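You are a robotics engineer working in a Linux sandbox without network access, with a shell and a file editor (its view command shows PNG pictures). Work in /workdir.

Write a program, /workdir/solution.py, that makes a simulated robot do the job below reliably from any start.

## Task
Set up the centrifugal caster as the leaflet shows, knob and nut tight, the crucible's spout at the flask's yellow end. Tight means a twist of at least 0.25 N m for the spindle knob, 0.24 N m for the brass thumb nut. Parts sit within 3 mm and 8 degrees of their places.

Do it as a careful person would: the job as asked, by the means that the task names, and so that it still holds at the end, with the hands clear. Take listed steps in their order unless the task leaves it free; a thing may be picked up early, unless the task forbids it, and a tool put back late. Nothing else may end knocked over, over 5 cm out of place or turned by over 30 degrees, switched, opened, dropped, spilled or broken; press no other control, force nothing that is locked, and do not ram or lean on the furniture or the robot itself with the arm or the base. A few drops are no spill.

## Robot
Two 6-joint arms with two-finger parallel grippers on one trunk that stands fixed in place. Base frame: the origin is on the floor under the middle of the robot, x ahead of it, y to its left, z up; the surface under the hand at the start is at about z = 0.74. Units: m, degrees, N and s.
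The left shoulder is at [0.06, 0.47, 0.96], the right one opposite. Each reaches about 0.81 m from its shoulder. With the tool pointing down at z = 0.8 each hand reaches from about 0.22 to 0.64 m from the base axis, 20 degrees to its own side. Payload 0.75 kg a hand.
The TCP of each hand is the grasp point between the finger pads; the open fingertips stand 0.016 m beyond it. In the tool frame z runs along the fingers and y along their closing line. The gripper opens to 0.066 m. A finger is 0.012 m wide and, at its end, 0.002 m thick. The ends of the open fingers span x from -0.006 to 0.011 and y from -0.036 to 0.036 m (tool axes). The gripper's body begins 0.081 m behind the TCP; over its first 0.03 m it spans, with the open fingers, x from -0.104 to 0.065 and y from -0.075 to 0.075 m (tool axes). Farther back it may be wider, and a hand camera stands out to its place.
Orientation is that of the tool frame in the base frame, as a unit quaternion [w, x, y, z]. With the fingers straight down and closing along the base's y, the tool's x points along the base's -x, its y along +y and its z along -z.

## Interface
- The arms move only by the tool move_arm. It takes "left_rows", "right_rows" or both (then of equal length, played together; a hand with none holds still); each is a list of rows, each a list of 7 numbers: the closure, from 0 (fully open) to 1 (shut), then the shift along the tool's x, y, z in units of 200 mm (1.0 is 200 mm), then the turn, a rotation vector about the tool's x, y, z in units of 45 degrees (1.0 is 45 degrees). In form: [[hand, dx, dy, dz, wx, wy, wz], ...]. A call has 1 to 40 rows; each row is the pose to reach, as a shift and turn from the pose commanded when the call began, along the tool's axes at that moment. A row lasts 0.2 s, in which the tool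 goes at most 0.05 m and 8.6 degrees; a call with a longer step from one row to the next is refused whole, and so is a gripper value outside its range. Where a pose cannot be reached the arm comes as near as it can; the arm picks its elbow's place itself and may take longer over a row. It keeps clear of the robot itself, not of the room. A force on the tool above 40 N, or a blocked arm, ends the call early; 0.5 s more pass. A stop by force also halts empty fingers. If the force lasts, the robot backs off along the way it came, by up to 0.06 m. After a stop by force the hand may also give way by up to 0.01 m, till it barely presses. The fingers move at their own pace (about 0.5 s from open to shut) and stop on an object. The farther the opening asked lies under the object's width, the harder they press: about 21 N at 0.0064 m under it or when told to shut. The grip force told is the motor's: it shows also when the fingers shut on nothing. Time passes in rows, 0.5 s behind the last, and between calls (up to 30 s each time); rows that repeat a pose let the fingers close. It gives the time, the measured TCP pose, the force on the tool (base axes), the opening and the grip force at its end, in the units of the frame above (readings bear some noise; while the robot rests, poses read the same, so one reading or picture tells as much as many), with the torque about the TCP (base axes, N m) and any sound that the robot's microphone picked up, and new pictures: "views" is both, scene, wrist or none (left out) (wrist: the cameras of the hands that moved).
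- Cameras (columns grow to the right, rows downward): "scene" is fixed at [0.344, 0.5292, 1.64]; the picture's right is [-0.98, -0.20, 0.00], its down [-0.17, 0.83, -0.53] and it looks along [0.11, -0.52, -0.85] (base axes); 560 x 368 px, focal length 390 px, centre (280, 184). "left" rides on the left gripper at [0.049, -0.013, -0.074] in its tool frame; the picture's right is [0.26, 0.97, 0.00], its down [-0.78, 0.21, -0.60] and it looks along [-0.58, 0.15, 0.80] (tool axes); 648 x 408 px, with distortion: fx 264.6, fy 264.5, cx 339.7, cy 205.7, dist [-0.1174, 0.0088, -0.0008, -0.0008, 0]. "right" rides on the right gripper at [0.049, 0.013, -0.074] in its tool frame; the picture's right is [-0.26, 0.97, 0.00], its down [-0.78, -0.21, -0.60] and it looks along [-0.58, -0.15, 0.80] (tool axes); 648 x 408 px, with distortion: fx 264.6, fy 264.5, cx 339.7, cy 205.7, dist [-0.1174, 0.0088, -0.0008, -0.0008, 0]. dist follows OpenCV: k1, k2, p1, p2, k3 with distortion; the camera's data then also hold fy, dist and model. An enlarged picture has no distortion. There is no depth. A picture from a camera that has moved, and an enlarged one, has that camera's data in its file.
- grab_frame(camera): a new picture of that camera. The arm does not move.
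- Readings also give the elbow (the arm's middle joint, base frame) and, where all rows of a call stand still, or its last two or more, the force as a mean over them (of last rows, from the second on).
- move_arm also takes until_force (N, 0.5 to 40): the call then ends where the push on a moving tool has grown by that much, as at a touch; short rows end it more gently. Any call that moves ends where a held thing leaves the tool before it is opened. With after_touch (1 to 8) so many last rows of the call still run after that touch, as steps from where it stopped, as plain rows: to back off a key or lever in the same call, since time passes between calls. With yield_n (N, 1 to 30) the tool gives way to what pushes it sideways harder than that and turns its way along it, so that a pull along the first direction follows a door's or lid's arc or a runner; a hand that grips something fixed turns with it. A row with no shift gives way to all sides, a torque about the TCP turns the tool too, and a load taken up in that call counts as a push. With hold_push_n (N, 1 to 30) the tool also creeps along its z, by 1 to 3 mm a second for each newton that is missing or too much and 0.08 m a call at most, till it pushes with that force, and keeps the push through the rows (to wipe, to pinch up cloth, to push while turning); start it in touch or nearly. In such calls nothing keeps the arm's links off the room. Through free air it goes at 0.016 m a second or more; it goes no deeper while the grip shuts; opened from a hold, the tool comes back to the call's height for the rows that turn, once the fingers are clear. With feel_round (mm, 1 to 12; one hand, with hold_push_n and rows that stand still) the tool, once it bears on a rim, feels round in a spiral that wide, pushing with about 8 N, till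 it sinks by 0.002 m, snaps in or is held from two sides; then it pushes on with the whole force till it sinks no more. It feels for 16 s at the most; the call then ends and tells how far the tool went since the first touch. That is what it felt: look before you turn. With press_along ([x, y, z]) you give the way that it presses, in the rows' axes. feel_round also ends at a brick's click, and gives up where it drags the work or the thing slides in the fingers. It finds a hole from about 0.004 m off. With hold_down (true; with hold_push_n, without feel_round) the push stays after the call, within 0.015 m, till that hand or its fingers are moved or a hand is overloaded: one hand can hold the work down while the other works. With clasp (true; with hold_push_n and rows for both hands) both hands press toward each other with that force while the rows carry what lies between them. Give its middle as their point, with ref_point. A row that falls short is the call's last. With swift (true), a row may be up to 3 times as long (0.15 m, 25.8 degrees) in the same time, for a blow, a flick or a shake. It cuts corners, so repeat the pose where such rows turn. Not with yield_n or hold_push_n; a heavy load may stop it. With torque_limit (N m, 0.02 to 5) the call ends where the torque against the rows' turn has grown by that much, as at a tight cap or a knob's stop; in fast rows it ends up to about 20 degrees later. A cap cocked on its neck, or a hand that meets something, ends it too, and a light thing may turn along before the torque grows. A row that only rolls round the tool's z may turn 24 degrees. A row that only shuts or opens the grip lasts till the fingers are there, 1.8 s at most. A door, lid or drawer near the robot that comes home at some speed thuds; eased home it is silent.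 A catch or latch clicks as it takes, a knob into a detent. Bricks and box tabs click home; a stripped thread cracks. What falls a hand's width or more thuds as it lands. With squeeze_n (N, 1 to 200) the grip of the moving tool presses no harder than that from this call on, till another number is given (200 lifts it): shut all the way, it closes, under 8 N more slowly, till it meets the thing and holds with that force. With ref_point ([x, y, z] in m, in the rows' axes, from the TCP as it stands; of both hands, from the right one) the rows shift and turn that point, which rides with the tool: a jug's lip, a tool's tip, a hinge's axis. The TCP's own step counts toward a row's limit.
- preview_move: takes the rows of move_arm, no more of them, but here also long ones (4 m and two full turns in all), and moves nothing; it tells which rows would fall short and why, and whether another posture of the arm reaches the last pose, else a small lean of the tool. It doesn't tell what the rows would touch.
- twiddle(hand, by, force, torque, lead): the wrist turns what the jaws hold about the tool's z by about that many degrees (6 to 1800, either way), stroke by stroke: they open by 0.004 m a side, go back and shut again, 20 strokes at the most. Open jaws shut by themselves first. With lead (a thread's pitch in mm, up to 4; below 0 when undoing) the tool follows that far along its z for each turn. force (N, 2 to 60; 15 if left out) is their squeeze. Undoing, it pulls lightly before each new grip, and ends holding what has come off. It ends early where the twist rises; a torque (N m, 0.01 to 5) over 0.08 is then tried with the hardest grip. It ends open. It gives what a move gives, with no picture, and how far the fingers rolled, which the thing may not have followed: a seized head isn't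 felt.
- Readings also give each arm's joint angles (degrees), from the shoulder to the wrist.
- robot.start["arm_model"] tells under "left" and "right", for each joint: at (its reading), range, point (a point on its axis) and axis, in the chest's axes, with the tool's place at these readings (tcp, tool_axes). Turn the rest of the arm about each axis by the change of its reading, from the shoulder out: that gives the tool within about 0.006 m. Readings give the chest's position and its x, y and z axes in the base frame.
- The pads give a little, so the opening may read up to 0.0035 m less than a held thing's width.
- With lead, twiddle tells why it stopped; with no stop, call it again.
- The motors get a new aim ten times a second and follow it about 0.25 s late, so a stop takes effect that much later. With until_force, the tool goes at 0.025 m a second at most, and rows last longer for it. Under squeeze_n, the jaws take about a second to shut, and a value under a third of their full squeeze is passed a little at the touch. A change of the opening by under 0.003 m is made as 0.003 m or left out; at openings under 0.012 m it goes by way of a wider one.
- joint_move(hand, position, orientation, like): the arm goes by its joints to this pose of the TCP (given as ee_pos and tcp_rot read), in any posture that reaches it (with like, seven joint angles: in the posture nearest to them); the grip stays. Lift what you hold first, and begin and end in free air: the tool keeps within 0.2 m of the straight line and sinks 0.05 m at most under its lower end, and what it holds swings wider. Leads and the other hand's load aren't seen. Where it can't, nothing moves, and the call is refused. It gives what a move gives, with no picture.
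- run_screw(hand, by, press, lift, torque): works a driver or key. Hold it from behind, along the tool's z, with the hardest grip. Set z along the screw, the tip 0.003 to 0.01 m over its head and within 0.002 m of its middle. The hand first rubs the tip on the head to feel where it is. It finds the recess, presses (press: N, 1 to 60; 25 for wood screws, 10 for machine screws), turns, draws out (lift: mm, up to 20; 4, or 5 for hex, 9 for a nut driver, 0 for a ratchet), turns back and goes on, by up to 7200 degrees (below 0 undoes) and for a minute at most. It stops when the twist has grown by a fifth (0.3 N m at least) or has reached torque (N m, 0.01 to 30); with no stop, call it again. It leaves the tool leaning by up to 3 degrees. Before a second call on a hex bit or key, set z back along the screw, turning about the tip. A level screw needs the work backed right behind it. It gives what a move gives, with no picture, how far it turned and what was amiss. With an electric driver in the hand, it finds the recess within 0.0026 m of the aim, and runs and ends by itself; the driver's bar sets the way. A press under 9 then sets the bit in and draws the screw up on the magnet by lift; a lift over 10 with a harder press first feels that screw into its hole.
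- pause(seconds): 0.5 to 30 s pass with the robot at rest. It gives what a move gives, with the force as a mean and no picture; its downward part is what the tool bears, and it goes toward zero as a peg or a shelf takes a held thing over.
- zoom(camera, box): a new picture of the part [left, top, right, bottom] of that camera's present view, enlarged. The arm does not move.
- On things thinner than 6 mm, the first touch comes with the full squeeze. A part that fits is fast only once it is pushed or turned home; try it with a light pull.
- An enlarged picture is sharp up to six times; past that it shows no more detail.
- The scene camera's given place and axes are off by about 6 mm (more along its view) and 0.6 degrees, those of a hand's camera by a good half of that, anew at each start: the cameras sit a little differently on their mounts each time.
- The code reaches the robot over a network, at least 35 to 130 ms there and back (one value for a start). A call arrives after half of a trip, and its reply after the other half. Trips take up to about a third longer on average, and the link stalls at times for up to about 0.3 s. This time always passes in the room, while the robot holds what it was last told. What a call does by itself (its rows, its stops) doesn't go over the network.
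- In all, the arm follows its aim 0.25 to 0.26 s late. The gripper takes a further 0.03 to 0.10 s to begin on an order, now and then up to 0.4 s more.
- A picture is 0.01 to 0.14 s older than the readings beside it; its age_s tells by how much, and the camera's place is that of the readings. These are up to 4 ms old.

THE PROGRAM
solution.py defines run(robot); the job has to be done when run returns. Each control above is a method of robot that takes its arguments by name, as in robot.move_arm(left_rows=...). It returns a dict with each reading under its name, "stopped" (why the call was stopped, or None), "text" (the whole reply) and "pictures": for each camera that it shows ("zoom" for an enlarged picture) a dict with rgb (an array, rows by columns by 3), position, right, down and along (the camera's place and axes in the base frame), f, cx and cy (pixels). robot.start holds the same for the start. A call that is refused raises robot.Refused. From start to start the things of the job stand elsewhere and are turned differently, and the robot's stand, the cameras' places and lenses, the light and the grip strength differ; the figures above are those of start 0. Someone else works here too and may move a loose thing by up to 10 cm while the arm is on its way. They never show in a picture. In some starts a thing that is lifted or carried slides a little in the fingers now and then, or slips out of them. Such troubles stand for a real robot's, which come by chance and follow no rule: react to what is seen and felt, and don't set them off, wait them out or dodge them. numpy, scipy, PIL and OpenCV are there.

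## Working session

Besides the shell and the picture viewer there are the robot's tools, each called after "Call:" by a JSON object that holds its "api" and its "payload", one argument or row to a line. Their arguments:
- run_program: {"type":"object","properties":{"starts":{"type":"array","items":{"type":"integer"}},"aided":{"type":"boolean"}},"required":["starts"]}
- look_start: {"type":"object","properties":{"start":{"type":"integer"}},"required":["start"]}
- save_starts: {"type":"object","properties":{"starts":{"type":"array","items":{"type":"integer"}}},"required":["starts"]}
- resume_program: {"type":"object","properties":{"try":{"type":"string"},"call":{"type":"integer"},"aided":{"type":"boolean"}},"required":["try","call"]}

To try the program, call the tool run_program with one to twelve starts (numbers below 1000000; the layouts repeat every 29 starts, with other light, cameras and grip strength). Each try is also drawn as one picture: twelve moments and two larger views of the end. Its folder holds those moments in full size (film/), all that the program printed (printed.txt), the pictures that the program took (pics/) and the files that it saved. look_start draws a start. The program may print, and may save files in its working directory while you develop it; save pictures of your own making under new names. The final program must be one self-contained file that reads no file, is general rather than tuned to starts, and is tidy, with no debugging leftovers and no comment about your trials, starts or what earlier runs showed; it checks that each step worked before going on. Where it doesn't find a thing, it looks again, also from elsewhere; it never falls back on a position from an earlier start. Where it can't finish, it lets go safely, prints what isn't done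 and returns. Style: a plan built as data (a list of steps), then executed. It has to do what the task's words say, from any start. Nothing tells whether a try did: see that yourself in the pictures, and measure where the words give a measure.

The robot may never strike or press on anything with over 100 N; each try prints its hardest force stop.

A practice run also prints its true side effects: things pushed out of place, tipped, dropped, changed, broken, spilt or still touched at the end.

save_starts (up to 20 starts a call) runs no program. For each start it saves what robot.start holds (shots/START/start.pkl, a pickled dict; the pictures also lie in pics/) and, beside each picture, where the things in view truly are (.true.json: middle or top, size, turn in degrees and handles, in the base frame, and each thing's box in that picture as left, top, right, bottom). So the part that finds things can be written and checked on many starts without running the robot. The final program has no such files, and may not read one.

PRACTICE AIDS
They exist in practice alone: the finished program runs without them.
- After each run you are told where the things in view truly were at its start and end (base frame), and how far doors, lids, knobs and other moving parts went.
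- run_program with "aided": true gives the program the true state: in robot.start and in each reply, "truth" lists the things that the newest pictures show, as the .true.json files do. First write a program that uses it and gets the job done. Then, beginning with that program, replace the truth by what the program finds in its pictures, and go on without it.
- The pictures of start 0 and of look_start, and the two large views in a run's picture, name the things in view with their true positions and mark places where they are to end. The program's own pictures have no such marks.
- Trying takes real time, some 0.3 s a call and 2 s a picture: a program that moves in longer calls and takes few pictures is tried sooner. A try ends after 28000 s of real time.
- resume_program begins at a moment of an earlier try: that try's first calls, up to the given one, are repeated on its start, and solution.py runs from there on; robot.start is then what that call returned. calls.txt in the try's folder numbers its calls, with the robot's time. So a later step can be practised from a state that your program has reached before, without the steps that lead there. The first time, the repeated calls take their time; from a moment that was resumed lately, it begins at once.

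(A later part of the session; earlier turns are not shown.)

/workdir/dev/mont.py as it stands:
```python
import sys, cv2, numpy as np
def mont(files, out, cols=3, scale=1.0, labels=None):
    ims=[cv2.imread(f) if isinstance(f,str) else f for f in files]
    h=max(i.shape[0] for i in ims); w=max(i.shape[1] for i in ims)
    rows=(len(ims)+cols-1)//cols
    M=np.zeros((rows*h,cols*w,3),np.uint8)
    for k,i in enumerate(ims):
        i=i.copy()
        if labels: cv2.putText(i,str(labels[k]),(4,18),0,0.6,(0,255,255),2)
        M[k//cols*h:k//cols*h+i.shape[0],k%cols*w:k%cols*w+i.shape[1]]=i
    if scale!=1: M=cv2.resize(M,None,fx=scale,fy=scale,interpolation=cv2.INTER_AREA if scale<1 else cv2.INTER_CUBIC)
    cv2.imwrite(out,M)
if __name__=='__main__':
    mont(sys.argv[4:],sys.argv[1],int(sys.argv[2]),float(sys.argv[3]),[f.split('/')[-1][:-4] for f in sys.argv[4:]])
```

```bash
cd /workdir; cat > solution.py <<'E'
import numpy as np, os, sys, time
def run(robot):
    print(os.getcwd(), os.listdir('.'), sys.version, [a for a in dir(robot) if not a.startswith('_')])
    print(robot.start.keys())
    r=robot.zoom(camera='scene', box=[0,60,210,290])
    print(r['text']); print({k:v for k,v in r['pictures']['zoom'].items() if k!='rgb'}, r['pictures']['zoom']['rgb'].shape)
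    r=robot.joint_move(hand='left', position=[0.58,0.08,1.0], orientation=[0,0,1,0])
    print(r['text'])
    r=robot.grab_frame(camera='left')
    print(r['text']); print(r.keys()); print(r.get('truth'))
    for box in ([200,150,480,408],[250,200,358,268],[0,0,648,408]):
        r=robot.zoom(camera='left', box=box)
        print(r['text']); print({k:v for k,v in r['pictures']['zoom'].items() if k!='rgb'}, r['pictures']['zoom']['rgb'].shape)
E
```

```text
(no output)
```

Call:
{"api": "run_program", "payload": {
  "starts": [0],
  "aided": true
}}

```text
start 0: the program crashed; ended at 0 s after 2 calls; force stops 0; side effects: none; picture: runs/004_start0/film.png
truly, at the start (base frame, m): caster arm middle [0.359, 0.116, 0.773], turned -87.0 degrees; spindle collar middle [0.604, 0.298, 0.745], turned -92.0 degrees; large counterweight middle [0.46, 0.178, 0.746], turned 74.0 degrees; large counterweight middle [0.675, 0.251, 0.746], turned 68.0 degrees; small counterweight middle [0.518, 0.269, 0.746], turned 152.0 degrees; crucible carriage middle [0.369, -0.235, 0.748], turned 160.0 degrees; crucible middle [0.459, -0.217, 0.758], turned 124.0 degrees; flask cradle middle [0.518, -0.313, 0.752], turned 103.0 degrees; plaster flask middle [0.684, -0.201, 0.771], turned -126.0 degrees; spindle knob middle [0.515, 0.348, 0.75], turned 70.0 degrees; brass thumb nut middle [0.446, 0.288, 0.747], turned -137.0 degrees
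truly, at the end (base frame, m): caster arm middle [0.359, 0.116, 0.773], turned -87.0 degrees; spindle collar middle [0.604, 0.298, 0.745], turned -92.0 degrees; large counterweight middle [0.46, 0.178, 0.746], turned 74.0 degrees; large counterweight middle [0.675, 0.251, 0.746], turned 68.0 degrees; small counterweight middle [0.518, 0.269, 0.746], turned 152.0 degrees; crucible carriage middle [0.369, -0.235, 0.748], turned 160.0 degrees; crucible middle [0.459, -0.217, 0.758], turned 124.0 degrees; flask cradle middle [0.518, -0.313, 0.752], turned 103.0 degrees; plaster flask middle [0.684, -0.201, 0.771], turned -126.0 degrees; spindle knob middle [0.515, 0.348, 0.75], turned 70.0 degrees; brass thumb nut middle [0.446, 0.288, 0.747], turned -137.0 degrees
/workdir/runs/004_start0 ['.link', 'solution.py', 'printed.txt', 'pics'] 3.13.15 (main, Aug  5 2026, 12:25:43) [GCC 15.3.0] ['Refused', 'start']
dict_keys(['stopped', 'text', 'time', 'left_ee_pos', 'left_tcp_rot', 'left_wrist_force', 'left_ft_torque', 'left_finger_gap', 'left_gripper_force', 'left_joint angles', 'left_elbow', 'right_ee_pos', 'right_tcp_rot', 'right_wrist_force', 'right_ft_torque', 'right_finger_gap', 'right_gripper_force', 'right_joint angles', 'right_elbow', 'chest position', 'chest axes', 'truth', 'pictures', 'arm_model'])
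1.60 times; it has an f, cx and cy of its own
{'position': array([0.344 , 0.5292, 1.64  ]), 'right': array([-0.9791, -0.2032,  0.    ]), 'down': array([-0.1717,  0.8275, -0.5345]), 'along': array([ 0.1086, -0.5234, -0.8451]), 'f': 624.8, 'cx': 448.0, 'cy': 198.4, 'age_s': 0.106} (368, 560, 3)
Traceback (most recent call last):
  File "solution.py", line 7, in run
    r=robot.joint_move(hand='left', position=[0.58,0.08,1.0], orientation=[0,0,1,0])
Refused: it found no way there; nothing moved
```

```bash
cd /workdir; cat runs/004_start0/calls.txt; ls -R runs/004_start0; python3 - <<'E'
import pickle,numpy as np
np.set_printoptions(precision=4,suppress=True,linewidth=150)
for i in range(0,6):
    d=pickle.load(open(f'shots/{i}/start.pkl','rb'))
    for h in ('left','right'):
        m=d['arm_model'][h]; P=np.array(m['point']+[m['tcp']])
        print(i,h,P[0],np.linalg.norm(np.diff(P,axis=0),axis=1),m['at'], np.array(m['tcp'])+d['chest position']-d[h+'_ee_pos'])
    for c,p in d['pictures'].items(): print('   ',c,p['rgb'].shape,p['f'],p['cx'],p['cy'],p.get('dist'))
from scipy.spatial.transform import Rotation as R
for i in range(0,40):
    d=pickle.load(open(f'shots/{i}/start.pkl','rb'))
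    h='left';p=d['pictures'][h]
    Rt=R.from_quat(d[h+'_tcp_rot'],scalar_first=True).as_matrix()
    print(i,Rt.T@(p['position']-d[h+'_ee_pos']),Rt.T@p['along'],Rt.T@p['right'],p['f'],p['rgb'].shape,d['pictures']['scene']['position'],d['pictures']['scene']['f'],d['chest position'][2])
E
```

```text
1 0.1 s zoom
runs/004_start0:
calls.txt
film
film.png
pics
printed.txt
solution.py

runs/004_start0/film:
00_0s.png
01_0s.png
02_0s.png
03_0s.png
04_0s.png
05_0s.png
06_0s.png
07_0s.png
08_0s.png
09_0s.png
10_0s.png
11_0s.png

runs/004_start0/pics:
000_left.json
000_left.png
000_right.json
000_right.png
000_scene.json
000_scene.png
001_zoom.json
001_zoom.png
0 left [ 0.06   0.47  -0.048] [0.048  0.     0.3058 0.2    0.1    0.1048 0.095 ] [42.13, 13.49, 0.0, 80.24, -0.03, 86.97, 41.99] [-0.0003  0.0003  0.    ]
0 right [ 0.06   -0.47   -0.0481] [0.0481 0.     0.3059 0.2    0.1    0.1047 0.095 ] [60.58, 17.82, 0.0, 64.63, 0.09, 98.27, 60.39] [ 0.0001  0.0001 -0.0001]
    scene (368, 560, 3) 390.5 280.0 184.0 None
    right (408, 648, 3) 264.6 339.7 205.7 [-0.1174  0.0088 -0.0008 -0.0008  0.    ]
    left (408, 648, 3) 264.6 339.7 205.7 [-0.1174  0.0088 -0.0008 -0.0008  0.    ]
1 left [ 0.06   0.47  -0.048] [0.048  0.     0.3059 0.1999 0.1001 0.1048 0.0949] [60.77, 19.73, 0.01, 61.16, 0.01, 99.87, 60.66] [-0.0002  0.0001  0.    ]
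1 right [ 0.06   -0.47   -0.0481] [0.0481 0.     0.3059 0.2    0.1    0.1047 0.095 ] [11.3, 8.57, 0.0, 80.66, -0.07, 91.34, 11.26] [0.     0.0002 0.    ]
    scene (368, 560, 3) 413.6 280.0 184.0 None
    right (408, 648, 3) 264.6 339.7 205.7 [-0.1174  0.0088 -0.0008 -0.0008  0.    ]
    left (408, 648, 3) 264.6 339.7 205.7 [-0.1174  0.0088 -0.0008 -0.0008  0.    ]
2 left [ 0.06    0.47   -0.0481] [0.0481 0.     0.3059 0.2    0.1    0.1047 0.095 ] [50.89, 11.76, 0.0, 83.11, 0.02, 85.9, 50.73] [-0.0001  0.0002  0.    ]
2 right [ 0.06  -0.47  -0.048] [0.048  0.     0.3059 0.2    0.1    0.1048 0.095 ] [50.34, 8.36, 0.0, 74.94, -0.02, 97.37, 50.28] [ 0.      0.0004 -0.0001]
    scene (368, 560, 3) 505.5 280.0 184.0 None
    right (408, 648, 3) 264.6 339.7 205.7 [-0.1174  0.0088 -0.0008 -0.0008  0.    ]
    left (408, 648, 3) 264.6 339.7 205.7 [-0.1174  0.0088 -0.0008 -0.0008  0.    ]
3 left [ 0.06    0.47   -0.0481] [0.0481 0.     0.3059 0.2    0.1    0.1047 0.095 ] [50.49, 8.78, 0.01, 81.56, -0.01, 90.34, 50.44] [-0.0001  0.      0.0001]
3 right [ 0.06  -0.47  -0.048] [0.048  0.     0.3059 0.2    0.1    0.1048 0.095 ] [53.18, 22.57, 0.0, 71.44, -0.11, 86.74, 53.12] [-0.0002 -0.0001 -0.    ]
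    scene (368, 560, 3) 505.5 280.0 184.0 None
    right (408, 648, 3) 264.6 339.7 205.7 [-0.1174  0.0088 -0.0008 -0.0008  0.    ]
    left (408, 648, 3) 264.6 339.7 205.7 [-0.1174  0.0088 -0.0008 -0.0008  0.    ]
4 left [ 0.06   0.47  -0.048] [0.048  0.     0.3059 0.2    0.1    0.1047 0.095 ] [51.25, 14.21, 0.0, 73.26, 0.11, 93.34, 51.24] [-0.0001  0.0001  0.0001]
4 right [ 0.06   -0.47   -0.0481] [0.0481 0.     0.3058 0.2    0.1001 0.1047 0.095 ] [51.64, 15.33, 0.0, 75.36, 0.02, 90.05, 51.5] [ 0.0002 -0.0001  0.0003]
    scene (368, 560, 3) 483.2 280.0 184.0 None
    right (408, 648, 3) 264.6 339.7 205.7 [-0.1174  0.0088 -0.0008 -0.0008  0.    ]
    left (408, 648, 3) 264.6 339.7 205.7 [-0.1174  0.0088 -0.0008 -0.0008  0.    ]
5 left [ 0.06   0.47  -0.048] [0.048  0.     0.3059 0.2    0.1    0.1047 0.095 ] [41.24, 10.17, 0.0, 79.51, -0.05, 90.97, 41.23] [-0.0001 -0.0001  0.    ]
5 right [ 0.06   -0.47   -0.0481] [0.0481 0.     0.3059 0.2    0.1    0.1047 0.095 ] [52.48, 19.7, 0.0, 75.74, -0.02, 85.27, 52.33] [ 0.      0.     -0.0002]
    scene (368, 560, 3) 505.5 280.0 184.0 None
    right (408, 648, 3) 264.6 339.7 205.7 [-0.1174  0.0088 -0.0008 -0.0008  0.    ]
    left (408, 648, 3) 264.6 339.7 205.7 [-0.1174  0.0088 -0.0008 -0.0008  0.    ]
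0 [ 0.0481 -0.0128 -0.0748] [-0.5767  0.1542  0.8023] [ 0.2568  0.9664 -0.0011] 264.6 (408, 648, 3) [0.344  0.5292 1.64  ] 390.5 0.96
1 [ 0.0512 -0.0128 -0.0724] [-0.5762  0.1542  0.8027] [ 0.2575  0.9663 -0.0009] 264.6 (408, 648, 3) [0.2133 0.5208 1.5136] 413.6 0.9601
2 [ 0.0485 -0.0124 -0.0747] [-0.5771  0.1545  0.8019] [ 0.2555  0.9669 -0.0025] 264.6 (408, 648, 3) [ 0.0873 -0.8539  1.7565] 505.5 0.96
3 [ 0.0492 -0.0134 -0.0745] [-0.5782  0.153   0.8014] [ 0.2549  0.9669 -0.0006] 264.6 (408, 648, 3) [-0.1977 -0.9135  2.1735] 505.5 0.9601
4 [ 0.0483 -0.0128 -0.0748] [-0.5764  0.1524  0.8028] [0.256  0.9667 0.0003] 264.6 (408, 648, 3) [-0.2609 -0.5329  1.4352] 483.2 0.9601
5 [ 0.0489 -0.0132 -0.0745] [-0.5791  0.1527  0.8008] [0.2567 0.9665 0.0014] 264.6 (408, 648, 3) [-0.387  -0.8467  2.1049] 505.5 0.9599
6 [ 0.0487 -0.0133 -0.0749] [-0.5763  0.1523  0.8028] [0.256  0.9667 0.0005] 264.6 (408, 648, 3) [ 0.025  -0.5819  1.9176] 505.5 0.9601
7 [ 0.0468 -0.0121 -0.0727] [-0.5771  0.1551  0.8018] [ 0.2573  0.9663 -0.0018] 264.6 (408, 648, 3) [-0.7326 -1.3178  2.1984] 505.5 0.9602
8 [ 0.0485 -0.0133 -0.0743] [-0.5757  0.153   0.8032] [0.2571 0.9665 0.0001] 264.6 (408, 648, 3) [0.14   1.0332 1.5451] 505.5 0.9599
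9 [ 0.0484 -0.0123 -0.0745] [-0.5766  0.1516  0.8028] [0.2571 0.9664 0.0021] 264.6 (408, 648, 3) [0.0527 0.6463 1.8744] 505.5 0.9601
10 [ 0.0488 -0.0133 -0.0745] [-0.5781  0.1532  0.8014] [ 0.2554  0.9667 -0.0006] 264.6 (408, 648, 3) [ 0.3019 -0.6151  1.5247] 438.7 0.9599
11 [ 0.0489 -0.0127 -0.0749] [-0.5756  0.1545  0.803 ] [ 0.2571  0.9664 -0.0015] 264.6 (408, 648, 3) [-0.0653  0.6449  1.7553] 505.5 0.96
12 [ 0.0493 -0.0125 -0.075 ] [-0.5763  0.153   0.8028] [0.2583 0.9661 0.0012] 264.6 (408, 648, 3) [-0.2209  0.4597  1.3758] 446.5 0.96
13 [ 0.0488 -0.0136 -0.0747] [-0.5766  0.1516  0.8028] [0.2561 0.9666 0.0014] 264.6 (408, 648, 3) [-0.119   1.0186  2.1206] 505.5 0.9601
14 [ 0.0489 -0.0138 -0.0747] [-0.5777  0.1534  0.8017] [ 0.2558  0.9668 -0.0007] 264.6 (408, 648, 3) [0.3239 0.6909 1.4769] 440.0 0.96
15 [ 0.0491 -0.0134 -0.0749] [-0.5769  0.1555  0.8018] [ 0.2578  0.9661 -0.0019] 264.6 (408, 648, 3) [0.2422 0.6337 1.4617] 379.1 0.9601
16 [ 0.0482 -0.0125 -0.0748] [-0.5757  0.1535  0.8031] [ 0.2571  0.9664 -0.0004] 264.6 (408, 648, 3) [ 0.0795 -1.1035  1.6116] 505.5 0.9599
17 [ 0.0482 -0.0119 -0.0747] [-0.5763  0.152   0.8029] [ 0.2545  0.967  -0.0005] 264.6 (408, 648, 3) [ 0.3855 -0.5961  1.554 ] 380.7 0.96
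18 [ 0.0486 -0.0134 -0.0745] [-0.5758  0.1543  0.8028] [ 0.2563  0.9665 -0.002 ] 264.6 (408, 648, 3) [-0.0689 -0.7287  1.8666] 505.5 0.9599
19 [ 0.0488 -0.0125 -0.0747] [-0.5766  0.1518  0.8029] [0.2553 0.9668 0.0006] 264.6 (408, 648, 3) [ 0.4229 -0.7072  1.4598] 436.8 0.9599
20 [ 0.0492 -0.0123 -0.0746] [-0.5754  0.1536  0.8034] [ 0.2562  0.9665 -0.0012] 264.6 (408, 648, 3) [-0.2364 -0.717   2.2651] 505.5 0.9601
21 [ 0.0489 -0.0126 -0.0744] [-0.5778  0.1546  0.8013] [ 0.2577  0.9662 -0.0006] 264.6 (408, 648, 3) [-0.234  -0.764   1.8638] 505.5 0.9599
22 [ 0.0494 -0.013  -0.0742] [-0.5777  0.1518  0.8021] [0.2562 0.9666 0.0014] 264.6 (408, 648, 3) [ 0.2577 -0.763   1.5729] 368.2 0.9598
23 [ 0.0484 -0.0138 -0.0748] [-0.576   0.1538  0.8029] [ 0.2551  0.9669 -0.0021] 264.6 (408, 648, 3) [ 0.186  -1.0509  1.6264] 505.5 0.9599
24 [ 0.0492 -0.0129 -0.0745] [-0.5761  0.1535  0.8029] [ 0.2555  0.9668 -0.0016] 264.6 (408, 648, 3) [-0.0904 -1.0221  2.2012] 505.5 0.9599
25 [ 0.0491 -0.0129 -0.0748] [-0.5758  0.154   0.803 ] [ 0.2572  0.9663 -0.0009] 264.6 (408, 648, 3) [0.2456 0.7673 1.3997] 429.2 0.9601
26 [ 0.048  -0.0134 -0.0743] [-0.5764  0.1553  0.8023] [ 0.257   0.9664 -0.0024] 264.6 (408, 648, 3) [0.2033 0.8265 1.3828] 422.8 0.9599
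27 [ 0.0495 -0.0138 -0.0739] [-0.5759  0.1539  0.8029] [ 0.2562  0.9666 -0.0015] 264.6 (408, 648, 3) [0.1329 1.0858 1.5545] 505.5 0.96
28 [ 0.0485 -0.0124 -0.0748] [-0.5769  0.1522  0.8025] [0.2557 0.9667 0.0003] 264.6 (408, 648, 3) [ 0.2055 -0.5859  1.4233] 472.9 0.9601
29 [ 0.0491 -0.0128 -0.0746] [-0.5763  0.1537  0.8027] [ 0.2555  0.9667 -0.0017] 264.6 (408, 648, 3) [-0.232   0.8597  2.1548] 505.5 0.9599
30 [ 0.048  -0.0134 -0.0746] [-0.5773  0.1535  0.802 ] [ 0.2555  0.9668 -0.0011] 264.6 (408, 648, 3) [ 0.1456 -0.6575  1.5234] 428.1 0.9601
31 [ 0.0485 -0.0123 -0.0747] [-0.577   0.1517  0.8026] [0.2546 0.9671 0.0004] 264.6 (408, 648, 3) [ 0.044  -0.9969  1.5563] 505.5 0.96
32 [ 0.0489 -0.0122 -0.0745] [-0.5764  0.1529  0.8028] [ 0.2559  0.9667 -0.0003] 264.6 (408, 648, 3) [ 0.0921 -0.5731  1.5617] 430.8 0.9602
33 [ 0.0486 -0.0133 -0.0748] [-0.5768  0.152   0.8026] [0.2555 0.9667 0.0006] 264.6 (408, 648, 3) [-0.1364  0.8595  2.2684] 505.5 0.9599
34 [ 0.0478 -0.0133 -0.0747] [-0.5759  0.1529  0.8031] [ 0.2548  0.9669 -0.0013] 264.6 (408, 648, 3) [ 0.0717 -0.0966  1.7479] 379.4 0.96
35 [ 0.0481 -0.0131 -0.0749] [-0.5777  0.1519  0.802 ] [0.2543 0.9671 0.0001] 264.6 (408, 648, 3) [-0.0696 -0.8075  2.2234] 505.5 0.9599
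36 [ 0.0469 -0.0125 -0.0725] [-0.5781  0.1536  0.8013] [ 0.2566  0.9665 -0.0002] 264.6 (408, 648, 3) [0.2234 0.8127 1.4623] 444.2 0.96
37 [ 0.048  -0.0131 -0.0747] [-0.5786  0.1512  0.8016] [0.2555 0.9668 0.002 ] 264.6 (408, 648, 3) [0.2176 0.7046 1.4281] 440.6 0.96
38 [ 0.0482 -0.0136 -0.0745] [-0.5775  0.155   0.8015] [ 0.2571  0.9664 -0.0017] 264.6 (408, 648, 3) [ 0.1409 -0.7188  1.3708] 404.7 0.9601
39 [ 0.0489 -0.0138 -0.0747] [-0.5772  0.1519  0.8023] [0.2561 0.9666 0.0013] 264.6 (408, 648, 3) [0.0741 0.9169 1.741 ] 505.5 0.9598
```

View /workdir/runs/004_start0/film.png

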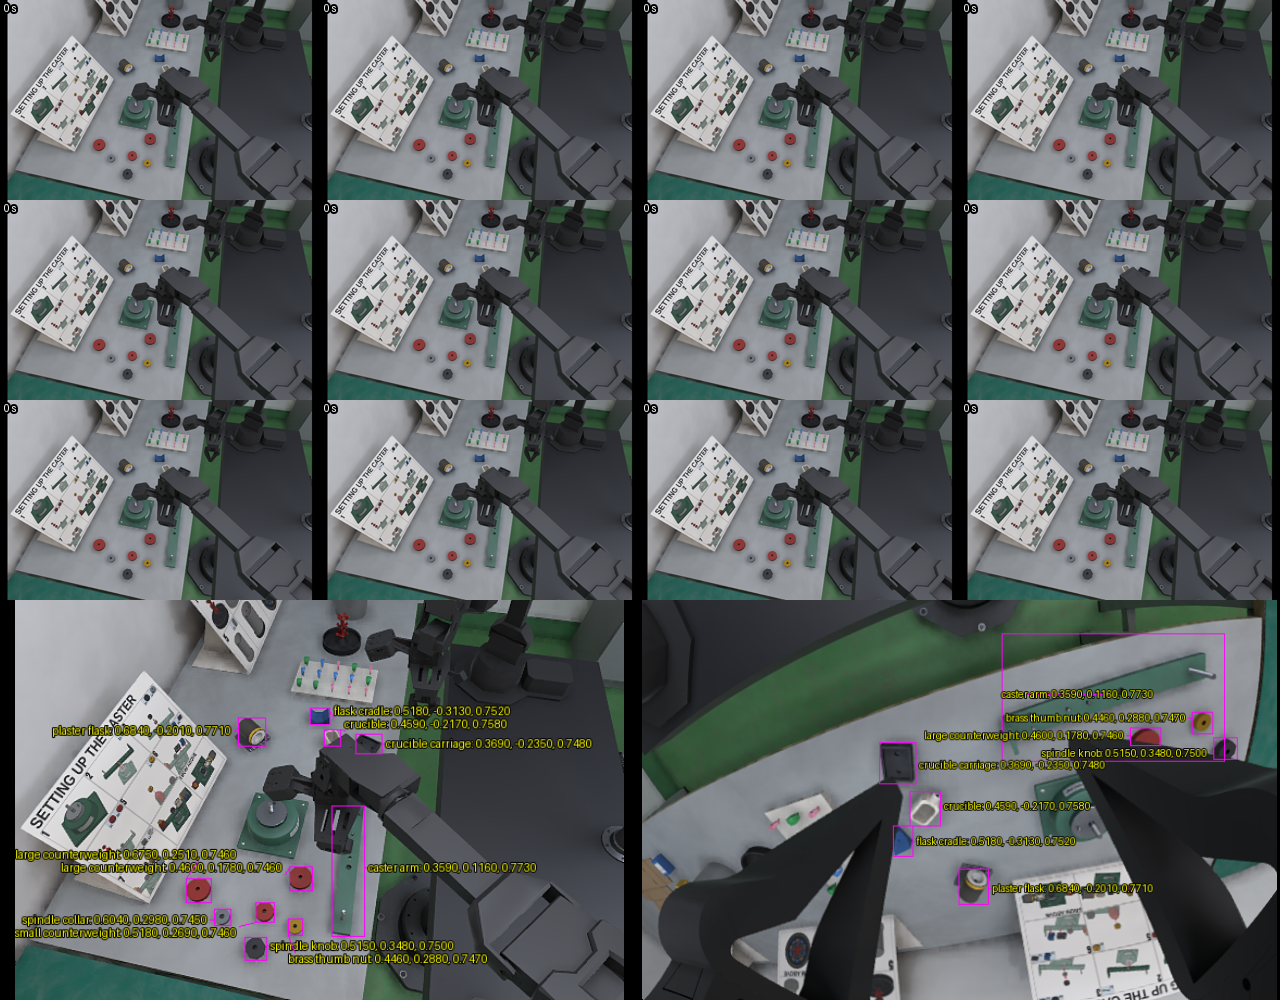

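```bash
cd /workdir; cat > solution.py <<'E'
import numpy as np, os, sys, time
from scipy.spatial.transform import Rotation as Rot
def run(robot):
    R=Rot.from_euler('y',-28,degrees=True)*Rot.from_quat([0,0,1,0],scalar_first=True)
    R=Rot.from_euler('z',-5,degrees=True)*R
    t=time.time()
    r=robot.joint_move(hand='left', position=[0.56,0.08,0.98], orientation=R.as_quat(scalar_first=True).tolist())
    print(r['text'], time.time()-t);t=time.time()
    r=robot.grab_frame(camera='left')
    print(r['text'], time.time()-t); print(r.keys()); print(r.get('truth'))
    for x in (170,310):
      for y in (60,160,260):
        t=time.time()
        r=robot.zoom(camera='left', box=[x,y,x+190,y+120])
        print(r['text'], time.time()-t); print({k:v for k,v in r['pictures']['zoom'].items() if k!='rgb'}, r['pictures']['zoom']['rgb'].shape)
E
```

```text
(no output)
```

Call:
{"api": "run_program", "payload": {
  "starts": [0],
  "aided": true
}}

```text
start 0: the program ran to its end; ended at 3 s after 8 calls; force stops 0; side effects: none; picture: runs/005_start0/film.png
truly, at the start (base frame, m): caster arm middle [0.359, 0.116, 0.773], turned -87.0 degrees; spindle collar middle [0.604, 0.298, 0.745], turned -92.0 degrees; large counterweight middle [0.46, 0.178, 0.746], turned 74.0 degrees; large counterweight middle [0.675, 0.251, 0.746], turned 68.0 degrees; small counterweight middle [0.518, 0.269, 0.746], turned 152.0 degrees; crucible carriage middle [0.369, -0.235, 0.748], turned 160.0 degrees; crucible middle [0.459, -0.217, 0.758], turned 124.0 degrees; flask cradle middle [0.518, -0.313, 0.752], turned 103.0 degrees; plaster flask middle [0.684, -0.201, 0.771], turned -126.0 degrees; spindle knob middle [0.515, 0.348, 0.75], turned 70.0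 degrees; brass thumb nut middle [0.446, 0.288, 0.747], turned -137.0 degrees
truly, at the end (base frame, m): caster arm middle [0.359, 0.116, 0.773], turned -87.0 degrees; spindle collar middle [0.604, 0.298, 0.745], turned -92.0 degrees; large counterweight middle [0.46, 0.178, 0.746], turned 74.0 degrees; large counterweight middle [0.675, 0.251, 0.746], turned 68.0 degrees; small counterweight middle [0.518, 0.269, 0.746], turned 152.0 degrees; crucible carriage middle [0.369, -0.235, 0.748], turned 160.0 degrees; crucible middle [0.459, -0.217, 0.758], turned 124.0 degrees; flask cradle middle [0.518, -0.313, 0.752], turned 103.0 degrees; plaster flask middle [0.684, -0.201, 0.771], turned -126.0 degrees; spindle knob middle [0.515, 0.348, 0.75], turned 70.0 degrees; brass thumb nut middle [0.446, 0.288, 0.747], turned -137.0 degrees; leaflet middle [0.846, 0.084, 0.873], turned -95.0 degrees; flask rest middle [0.685, -0.2, 0.746], turned -126.0 degrees
, 0.05, 0.06], 'yaw': -126.0, 'tilt': 90, 'foot_top_z': [0.745, 0.797]}, {'name': 'spindle knob', 'centre': [0.515, 0.348, 0.75], 'size': [0.042, 0.042, 0.02], 'yaw': 70.0, 'tilt': 0, 'foot_top_z': [0.74, 0.76]}, {'name': 'brass thumb nut', 'centre': [0.446, 0.288, 0.747], 'size': [0.031, 0.031, 0.014], 'yaw': -137.0, 'tilt': 0, 'foot_top_z': [0.74, 0.754]}, {'name': 'leaflet', 'centre': [0.846, 0.084, 0.873], 'size': [0.42, 0.193, 0.265], 'yaw': -95.0, 'tilt': 0, 'foot_top_z': [0.74, 1.005]}, {'name': 'flask rest', 'centre': [0.685, -0.2, 0.746], 'size': [0.072, 0.068, 0.012], 'yaw': -126.0, 'tilt': 0, 'foot_top_z': [0.74, 0.752]}]
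3.05 times; it has an f, cx and cy of its own 0.9322781562805176
{'position': array([0.4817, 0.0749, 1.0146]), 'right': array([-0.1508,  0.9834, -0.1004]), 'down': array([0.4394, 0.1577, 0.8843]), 'along': array([ 0.8855,  0.0892, -0.4559]), 'f': 806.3, 'cx': 576.5, 'cy': 488.9, 'age_s': 0.039} (411, 648, 3)
3.22 times; it has an f, cx and cy of its own 0.7234761714935303
{'position': array([0.4822, 0.0746, 1.0149]), 'right': array([-0.1508,  0.9833, -0.1022]), 'down': array([0.4381, 0.1592, 0.8847]), 'along': array([ 0.8862,  0.0886, -0.4549]), 'f': 851.7, 'cx': 581.7, 'cy': 155.0, 'age_s': 0.046} (411, 648, 3)
2.87 times; it has an f, cx and cy of its own 0.6407225131988525
{'position': array([0.4823, 0.0745, 1.0149]), 'right': array([-0.1506,  0.9833, -0.1025]), 'down': array([0.4378, 0.1594, 0.8849]), 'along': array([ 0.8864,  0.0884, -0.4545]), 'f': 759.5, 'cx': 568.3, 'cy': -157.1, 'age_s': 0.033} (411, 648, 3)
3.06 times; it has an f, cx and cy of its own 0.7459585666656494
{'position': array([0.4825, 0.0741, 1.0148]), 'right': array([-0.1484,  0.9834, -0.1044]), 'down': array([0.436 , 0.1598, 0.8856]), 'along': array([ 0.8876,  0.0859, -0.4525]), 'f': 810.4, 'cx': 101.1, 'cy': 489.3, 'age_s': 0.02} (411, 648, 3)
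3.23 times; it has an f, cx and cy of its own 0.758852481842041
{'position': array([0.4826, 0.074 , 1.0148]), 'right': array([-0.1476,  0.9834, -0.1051]), 'down': array([0.4353, 0.1601, 0.8859]), 'along': array([ 0.8881,  0.0849, -0.4517]), 'f': 854.7, 'cx': 97.3, 'cy': 155.1, 'age_s': 0.041} (411, 648, 3)
2.89 times; it has an f, cx and cy of its own 0.6918210983276367
{'position': array([0.4826, 0.074 , 1.0148]), 'right': array([-0.1474,  0.9834, -0.1052]), 'down': array([0.4353, 0.16  , 0.886 ]), 'along': array([ 0.8881,  0.0847, -0.4517]), 'f': 764.6, 'cx': 107.8, 'cy': -158.2, 'age_s': 0.038} (411, 648, 3)
```

```bash
cd /workdir; head -c 1500 runs/005_start0/printed.txt; ls runs/005_start0/pics; cd runs/005_start0/pics; python3 - <<'E'
import sys; sys.path.insert(0,'/workdir/dev')
from mont import mont
import cv2,glob
f=sorted(glob.glob('*zoom.png'))
ims=[cv2.rotate(cv2.imread(f[k]),cv2.ROTATE_180) for k in (5,2,4,1,3,0)]
mont(ims,'/workdir/dev/a.png',2,1.3)
E
```

```text
time: 1.6
left_ee_pos: [0.5575, 0.0827, 0.9695]
left_tcp_rot: [0.229, 0.04, 0.973, -0.002]
left_wrist_force: [-9.7, 8.3, -3.1]
left_ft_torque: [0.03, 0.12, 0.04]
left_finger_gap: 0.0659
left_gripper_force: 0.0
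left_joint angles: [43.1, 47.5, 0.0, 36.9, -17.3, 75.4, 39.7]
left_elbow: [0.251, 0.2909, 1.1188]
right_ee_pos: [0.2776, -0.0835, 1.0672]
right_tcp_rot: [-0.003, -0.002, 1.0, -0.005]
right_wrist_force: [0.6, -0.1, -0.1]
right_ft_torque: [-0.03, 0.06, -0.01]
right_finger_gap: 0.0659
right_gripper_force: 0.1
right_joint angles: [60.6, 17.8, 0.0, 64.6, 0.1, 98.3, 60.4]
right_elbow: [0.1331, -0.3411, 1.2272]
chest position: [0.0, 0.0001, 0.96]
chest axes: [[1.0, 0.0, 0.0], [0.0, 1.0, 0.0], [0.0, 0.0, 1.0]] 1.0974414348602295
taken 1.543067216873169
dict_keys(['stopped', 'text', 'taken', 'truth', 'pictures'])
[{'name': 'caster arm', 'centre': [0.359, 0.116, 0.773], 'size': [0.332, 0.04, 0.066], 'yaw': -87.0, 'tilt': 0, 'foot_top_z': [0.74, 0.806]}, {'name': 'spindle collar', 'centre': [0.604, 0.298, 0.745], 'size': [0.032, 0.032, 0.01], 'yaw': -92.0, 'tilt': 0, 'foot_top_z': [0.74, 0.75]}, {'name': 'large counterweight', 'centre': [0.46, 0.178, 0.746], 'size': [0.052, 0.052, 0.012], 'yaw': 74.0, 'tilt': 0, 'foot_top_z': [0.74, 0.752]}, {'name': 'large counterweight', 'centre': [0.675, 0.251, 0.746], 'size': [0.052, 0.052, 0.012], 'yaw': 68.0, 'tilt': 0, 'foot_top_z': [0.74, 0.752]}, {'name': 'small counterweight', 'centre': [0.518, 0.269, 0.746], 'size': [0.04, 0.04, 0.012],000_left.json
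000_left.png
000_right.json
000_right.png
000_scene.json
000_scene.png
002_left.json
002_left.png
003_zoom.json
003_zoom.png
004_zoom.json
004_zoom.png
005_zoom.json
005_zoom.png
006_zoom.json
006_zoom.png
007_zoom.json
007_zoom.png
008_zoom.json
008_zoom.png
```

View /workdir/dev/a.png

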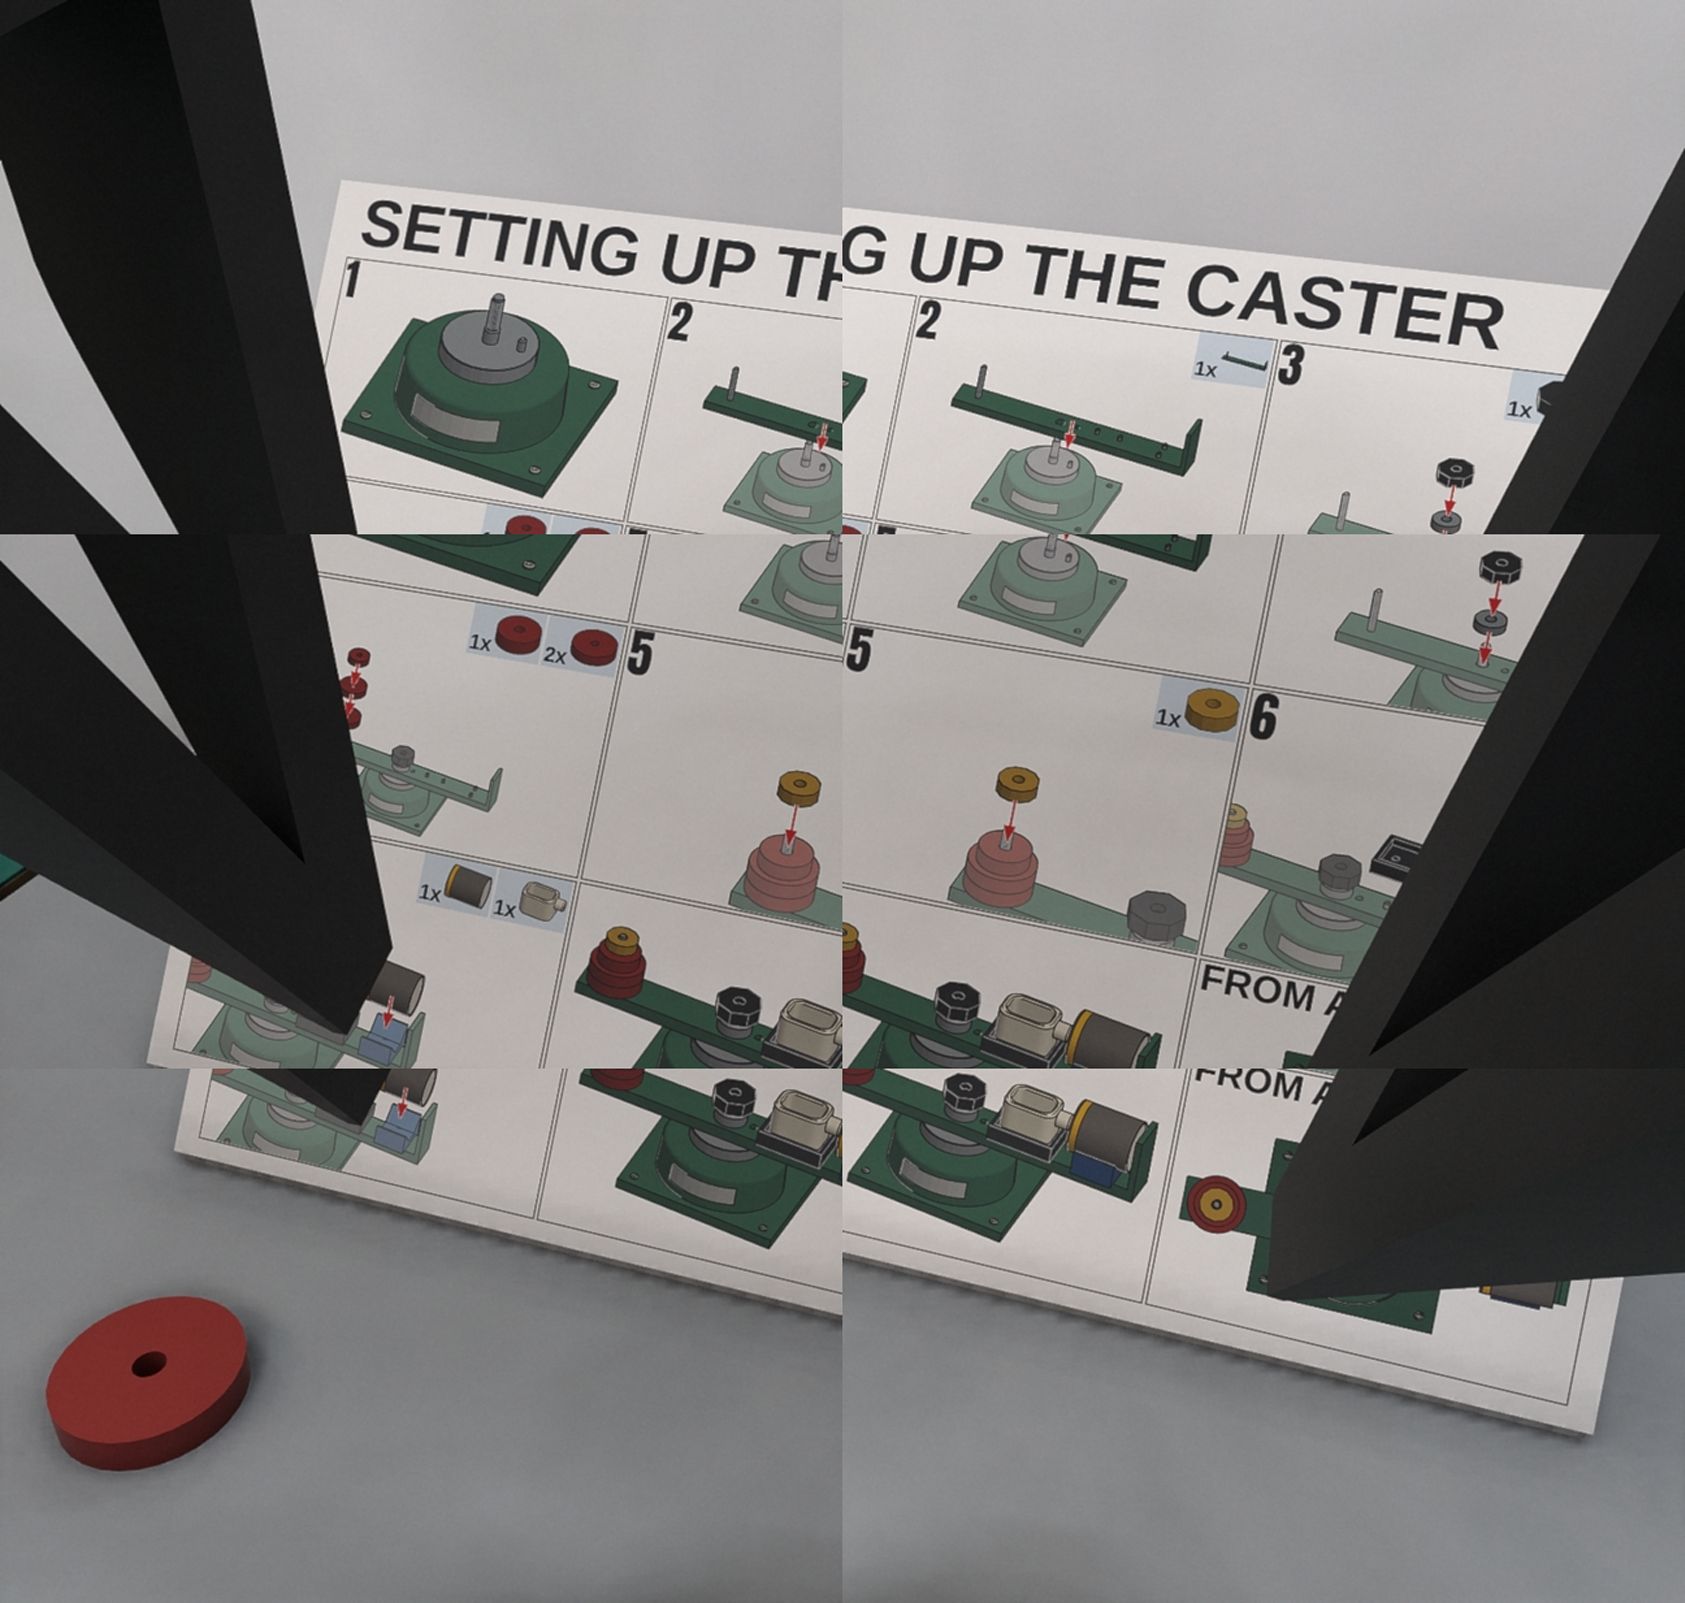

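```bash
cd /workdir; cat > dev/core0.py <<'E'
import numpy as np, cv2, pickle, time, sys
from scipy.spatial.transform import Rotation as Rot
np.set_printoptions(precision=4,suppress=True,linewidth=170)
SIDE={'left':-1.0,'right':1.0}
UPPER,FORE,HAND,KINK=0.3059,0.3,0.1997,np.radians(11.31)
LIM=np.radians([[-175,175],[-104,70],[2,178],[-175,175],[-105,126],[-175,175]])
RC=np.array([[0,0,1.],[0,1,0],[-1,0,0]])
def rx(a): c,s=np.cos(a),np.sin(a); return np.array([[1,0,0],[0,c,-s],[0,s,c]])
def ry(a): c,s=np.cos(a),np.sin(a); return np.array([[c,0,s],[0,1,0],[-s,0,c]])
def rz(a): c,s=np.cos(a),np.sin(a); return np.array([[c,-s,0],[s,c,0],[0,0,1]])
def rv(v): return Rot.from_rotvec(v).as_matrix()
def lg(R): return Rot.from_matrix(R).as_rotvec()
def pose(R=None,p=(0,0,0)):
    T=np.eye(4); T[:3,3]=p
    if R is not None: T[:3,:3]=R
    return T
inv=np.linalg.inv
def shoulder(h): return np.array([0.06,-0.47*SIDE[h],0.96])
def fk(h,q):
    s=SIDE[h]; R0=rz(s*q[0]); p=shoulder(h)+R0@ry(q[1]+KINK)@[0,0,UPPER]
    R=R0@ry(q[1]+q[2]-np.pi/2); p=p+R[:,0]*FORE
    R=R@rx(s*q[3])@ry(q[4])@rx(s*q[5]); return pose(R@RC,p+R[:,0]*HAND)
def ik(h,T):
    s=SIDE[h]; w=T[:3,3]-HAND*T[:3,2]-shoulder(h); d=np.linalg.norm(w)
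    if d>UPPER+FORE-1e-4: return None
    psi=np.arctan2(w[1],w[0]); a=np.arctan2(np.hypot(w[0],w[1]),w[2])
    q1=a-np.arccos((UPPER**2+d*d-FORE**2)/(2*UPPER*d))-KINK
    q2=np.pi-np.arccos((UPPER**2+FORE**2-d*d)/(2*UPPER*FORE))+KINK
    M=(rz(psi)@ry(q1+q2-np.pi/2)).T@T[:3,:3]@RC.T
    return np.array([s*psi,q1,q2,s*np.arctan2(M[1,0],-M[2,0]),np.arccos(np.clip(M[0,0],-1,1)),s*np.arctan2(M[0,1],M[0,2])])
DOWN=np.diag([-1.,1,-1])
def tool(h,p,yaw=None,lean=0):
    d=np.array(p)-shoulder(h); psi=np.arctan2(d[1],d[0])
    yaw=psi if yaw is None else np.radians(yaw)
    return pose(rz(psi)@ry(-np.radians(lean))@rz(yaw-psi)@DOWN,p)
def reach(h,p,yaw=None,dmax=0.585):
    for lean in range(0,70):
        T=tool(h,p,yaw,lean)
        if np.linalg.norm(T[:3,3]-HAND*T[:3,2]-shoulder(h))<dmax: return T
def rpose(r,h): return pose(Rot.from_quat(r[h+'_tcp_rot'],scalar_first=True).as_matrix(),r[h+'_ee_pos'])
def rq(r,h): return np.radians(np.array(r[h+'_joint angles'])[[0,1,3,4,5,6]])
class Rec:
    def __init__(s,robot): s.robot=robot; s.log=[('start',{},s.strip(robot.start))]; s.start=robot.start; s.Refused=robot.Refused; s.cmd={h:rpose(robot.start,h) for h in SIDE}; s.grip={h:0. for h in SIDE}; sys.stdout=open('log.txt','w',buffering=1)
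    def strip(s,r):
        r=dict(r); r['pictures']={c:{k:v for k,v in p.items() if k!='rgb'} for c,p in r.get('pictures',{}).items()}; return r
    def __getattr__(s,n):
        def f(**k):
            r=getattr(s.robot,n)(**k); s.log.append((n,k,s.strip(r))); return r
        return f
    def save(s): pickle.dump(s.log,open('log.pkl','wb'))
    def jm(s,h,T):
        r=s.joint_move(hand=h,position=T[:3,3].tolist(),orientation=Rot.from_matrix(T[:3,:3]).as_quat(scalar_first=True).tolist(),like=np.insert(np.degrees(ik(h,T)),2,0).tolist()); s.cmd[h]=T; return r
    def mv(s,h,T,step=0.03,turn=7,hold=0,grip=None,**k):
        if grip is not None: s.grip[h]=grip
        D=inv(s.cmd[h])@T; w=lg(D[:3,:3]); n=int(max(1,np.ceil(np.linalg.norm(D[:3,3])/step),np.ceil(np.degrees(np.linalg.norm(w))/turn)))
        rows=[[s.grip[h],*(D[:3,3]*t/0.2),*(np.degrees(w)*t/45)] for t in list(np.arange(1,n+1)/n)+[1]*hold]
        r=s.move_arm(**{h+'_rows':[[float(x) for x in a] for a in rows]},**k); s.cmd[h]=T; return r
def run(robot):
    R=Rec(robot)
    try: main(R)
    finally: R.save()
E
cat > dev/e1.py <<'E'
def zoomat(R,h,pic,p,rad):
    d=np.array(p)-pic['position']; z=d@pic['along']; x,y=d@pic['right']/z,d@pic['down']/z
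    r2=x*x+y*y; k=1-0.1174*r2+0.0088*r2*r2 if 'dist' in pic else 1
    u,v=pic['cx']+pic['f']*x*k,pic['cy']+pic['f']*y*k; s=rad*pic['f']/z
    H,W=pic['rgb'].shape[:2]
    return R.zoom(camera=h,box=[int(max(0,u-s*1.55)),int(max(0,v-s)),int(min(W,u+s*1.55)),int(min(H,v+s))])
def main(R):
    for h in SIDE: print(fk(h,rq(R.start,h))-rpose(R.start,h), np.degrees(ik(h,rpose(R.start,h))-rq(R.start,h)))
    print(R.preview_move(left_rows=[[0,0,0,0.1,0,0,0],[0,-3,0,0,0,0,0]]))
    tr={t['name']:t for t in R.start['truth']}
    R.jm('left',pose(rz(-0.1)@ry(-np.radians(0))@DOWN,[0.45,0.15,0.98]))
    R.jm('left',pose(rz(-0.2)@ry(-np.radians(28))@DOWN,[0.62,-0.03,0.93])); R.pause(seconds=1.5)
    pic=R.grab_frame(camera='left')['pictures']['left']
    for p in ([0.85,-0.05,0.94],[0.81,-0.05,0.86],[0.77,-0.05,0.79]): zoomat(R,'left',pic,p,0.055)
    R.jm('left',pose(rz(-0.2)@ry(-np.radians(20))@DOWN,[0.62,0.17,0.9])); R.pause(seconds=1.5)
    pic=R.grab_frame(camera='left')['pictures']['left']
    for p in ([0.79,0.22,0.79],[0.78,0.09,0.79]): zoomat(R,'left',pic,p,0.05)
    todo=[('left',[0.545,0.075,0.80],0.06),('left',[0.354,0.22,0.75],0.06),('left',[0.359,0.116,0.75],0.06),('left',[0.364,0.01,0.76],0.06)]
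    todo+=[('left',tr[n]['centre'],0.03) for n in ('spindle collar','spindle knob','brass thumb nut')]
    todo+=[('right',tr[n]['centre'],0.045) for n in ('crucible carriage','crucible','flask cradle','plaster flask')]
    for h,p,rad in todo:
        if h=='right' and R.cmd['left'][2,3]<1: R.jm('left',tool('left',[0.3,0.4,1.05]))
        T=reach(h,np.array(p)+[0,0,0.09]); T=reach(h,np.array(p)+[0,0,0.09]+0.03*T[:3,0]*[1,1,0])
        R.jm(h,T); r=R.pause(seconds=1.5); print(T[:3,3],r[h+'_ee_pos'],r[h+'_wrist_force'])
        pic=R.grab_frame(camera=h)['pictures'][h]; zoomat(R,h,pic,p,rad)
    pic=R.grab_frame(camera='scene')['pictures']['scene']
    zoomat(R,'scene',pic,[0.545,0.075,0.78],0.09);zoomat(R,'scene',pic,[0.359,0.116,0.75],0.18)
E
cat dev/core0.py dev/e1.py > solution.py
```

```text
(no output)
```

Call:
{"api": "run_program", "payload": {
  "starts": [0],
  "aided": true
}}

```text
start 0: the program crashed; ended at 1 s after 2 calls; force stops 0; side effects: none; picture: runs/006_start0/film.png
truly, at the start (base frame, m): caster arm middle [0.359, 0.116, 0.773], turned -87.0 degrees; spindle collar middle [0.604, 0.298, 0.745], turned -92.0 degrees; large counterweight middle [0.46, 0.178, 0.746], turned 74.0 degrees; large counterweight middle [0.675, 0.251, 0.746], turned 68.0 degrees; small counterweight middle [0.518, 0.269, 0.746], turned 152.0 degrees; crucible carriage middle [0.369, -0.235, 0.748], turned 160.0 degrees; crucible middle [0.459, -0.217, 0.758], turned 124.0 degrees; flask cradle middle [0.518, -0.313, 0.752], turned 103.0 degrees; plaster flask middle [0.684, -0.201, 0.771], turned -126.0 degrees; spindle knob middle [0.515, 0.348, 0.75], turned 70.0 degrees; brass thumb nut middle [0.446, 0.288, 0.747], turned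 -137.0 degrees
truly, at the end (base frame, m): caster arm middle [0.359, 0.116, 0.773], turned -87.0 degrees; spindle collar middle [0.604, 0.298, 0.745], turned -92.0 degrees; large counterweight middle [0.46, 0.178, 0.746], turned 74.0 degrees; large counterweight middle [0.675, 0.251, 0.746], turned 68.0 degrees; small counterweight middle [0.518, 0.269, 0.746], turned 152.0 degrees; crucible carriage middle [0.369, -0.235, 0.748], turned 160.0 degrees; crucible middle [0.459, -0.217, 0.758], turned 124.0 degrees; flask cradle middle [0.518, -0.313, 0.752], turned 103.0 degrees; plaster flask middle [0.684, -0.201, 0.771], turned -126.0 degrees; spindle knob middle [0.515, 0.348, 0.75], turned 70.0 degrees; brass thumb nut middle [0.446, 0.288, 0.747], turned -137.0 degrees; leaflet middle [0.846, 0.084, 0.873], turned -95.0 degrees
AttributeError: 'NoneType' object has no attribute 'degrees'

The above exception was the direct cause of the following exception:

Traceback (most recent call last):
  File "solution.py", line 60, in run
    try: main(R)
         ~~~~^^^
  File "solution.py", line 73, in main
    R.jm('left',pose(rz(-0.2)@ry(-np.radians(28))@DOWN,[0.62,-0.03,0.93])); R.pause(seconds=1.5)
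    ~~~~^^^^^^^^^^^^^^^^^^^^^^^^^^^^^^^^^^^^^^^^^^^^^^^^^^^^^^^^^^^^^^^^^^
  File "solution.py", line 52, in jm
    r=s.joint_move(hand=h,position=T[:3,3].tolist(),orientation=Rot.from_matrix(T[:3,:3]).as_quat(scalar_first=True).tolist(),like=np.insert(np.degrees(ik(h,T)),2,0).tolist()); s.cmd[h]=T; return r
                                                                                                                                             ~~~~~~~~~~^^^^^^^^^
TypeError: loop of ufunc does not support argument 0 of type NoneType which has no callable degrees method
```

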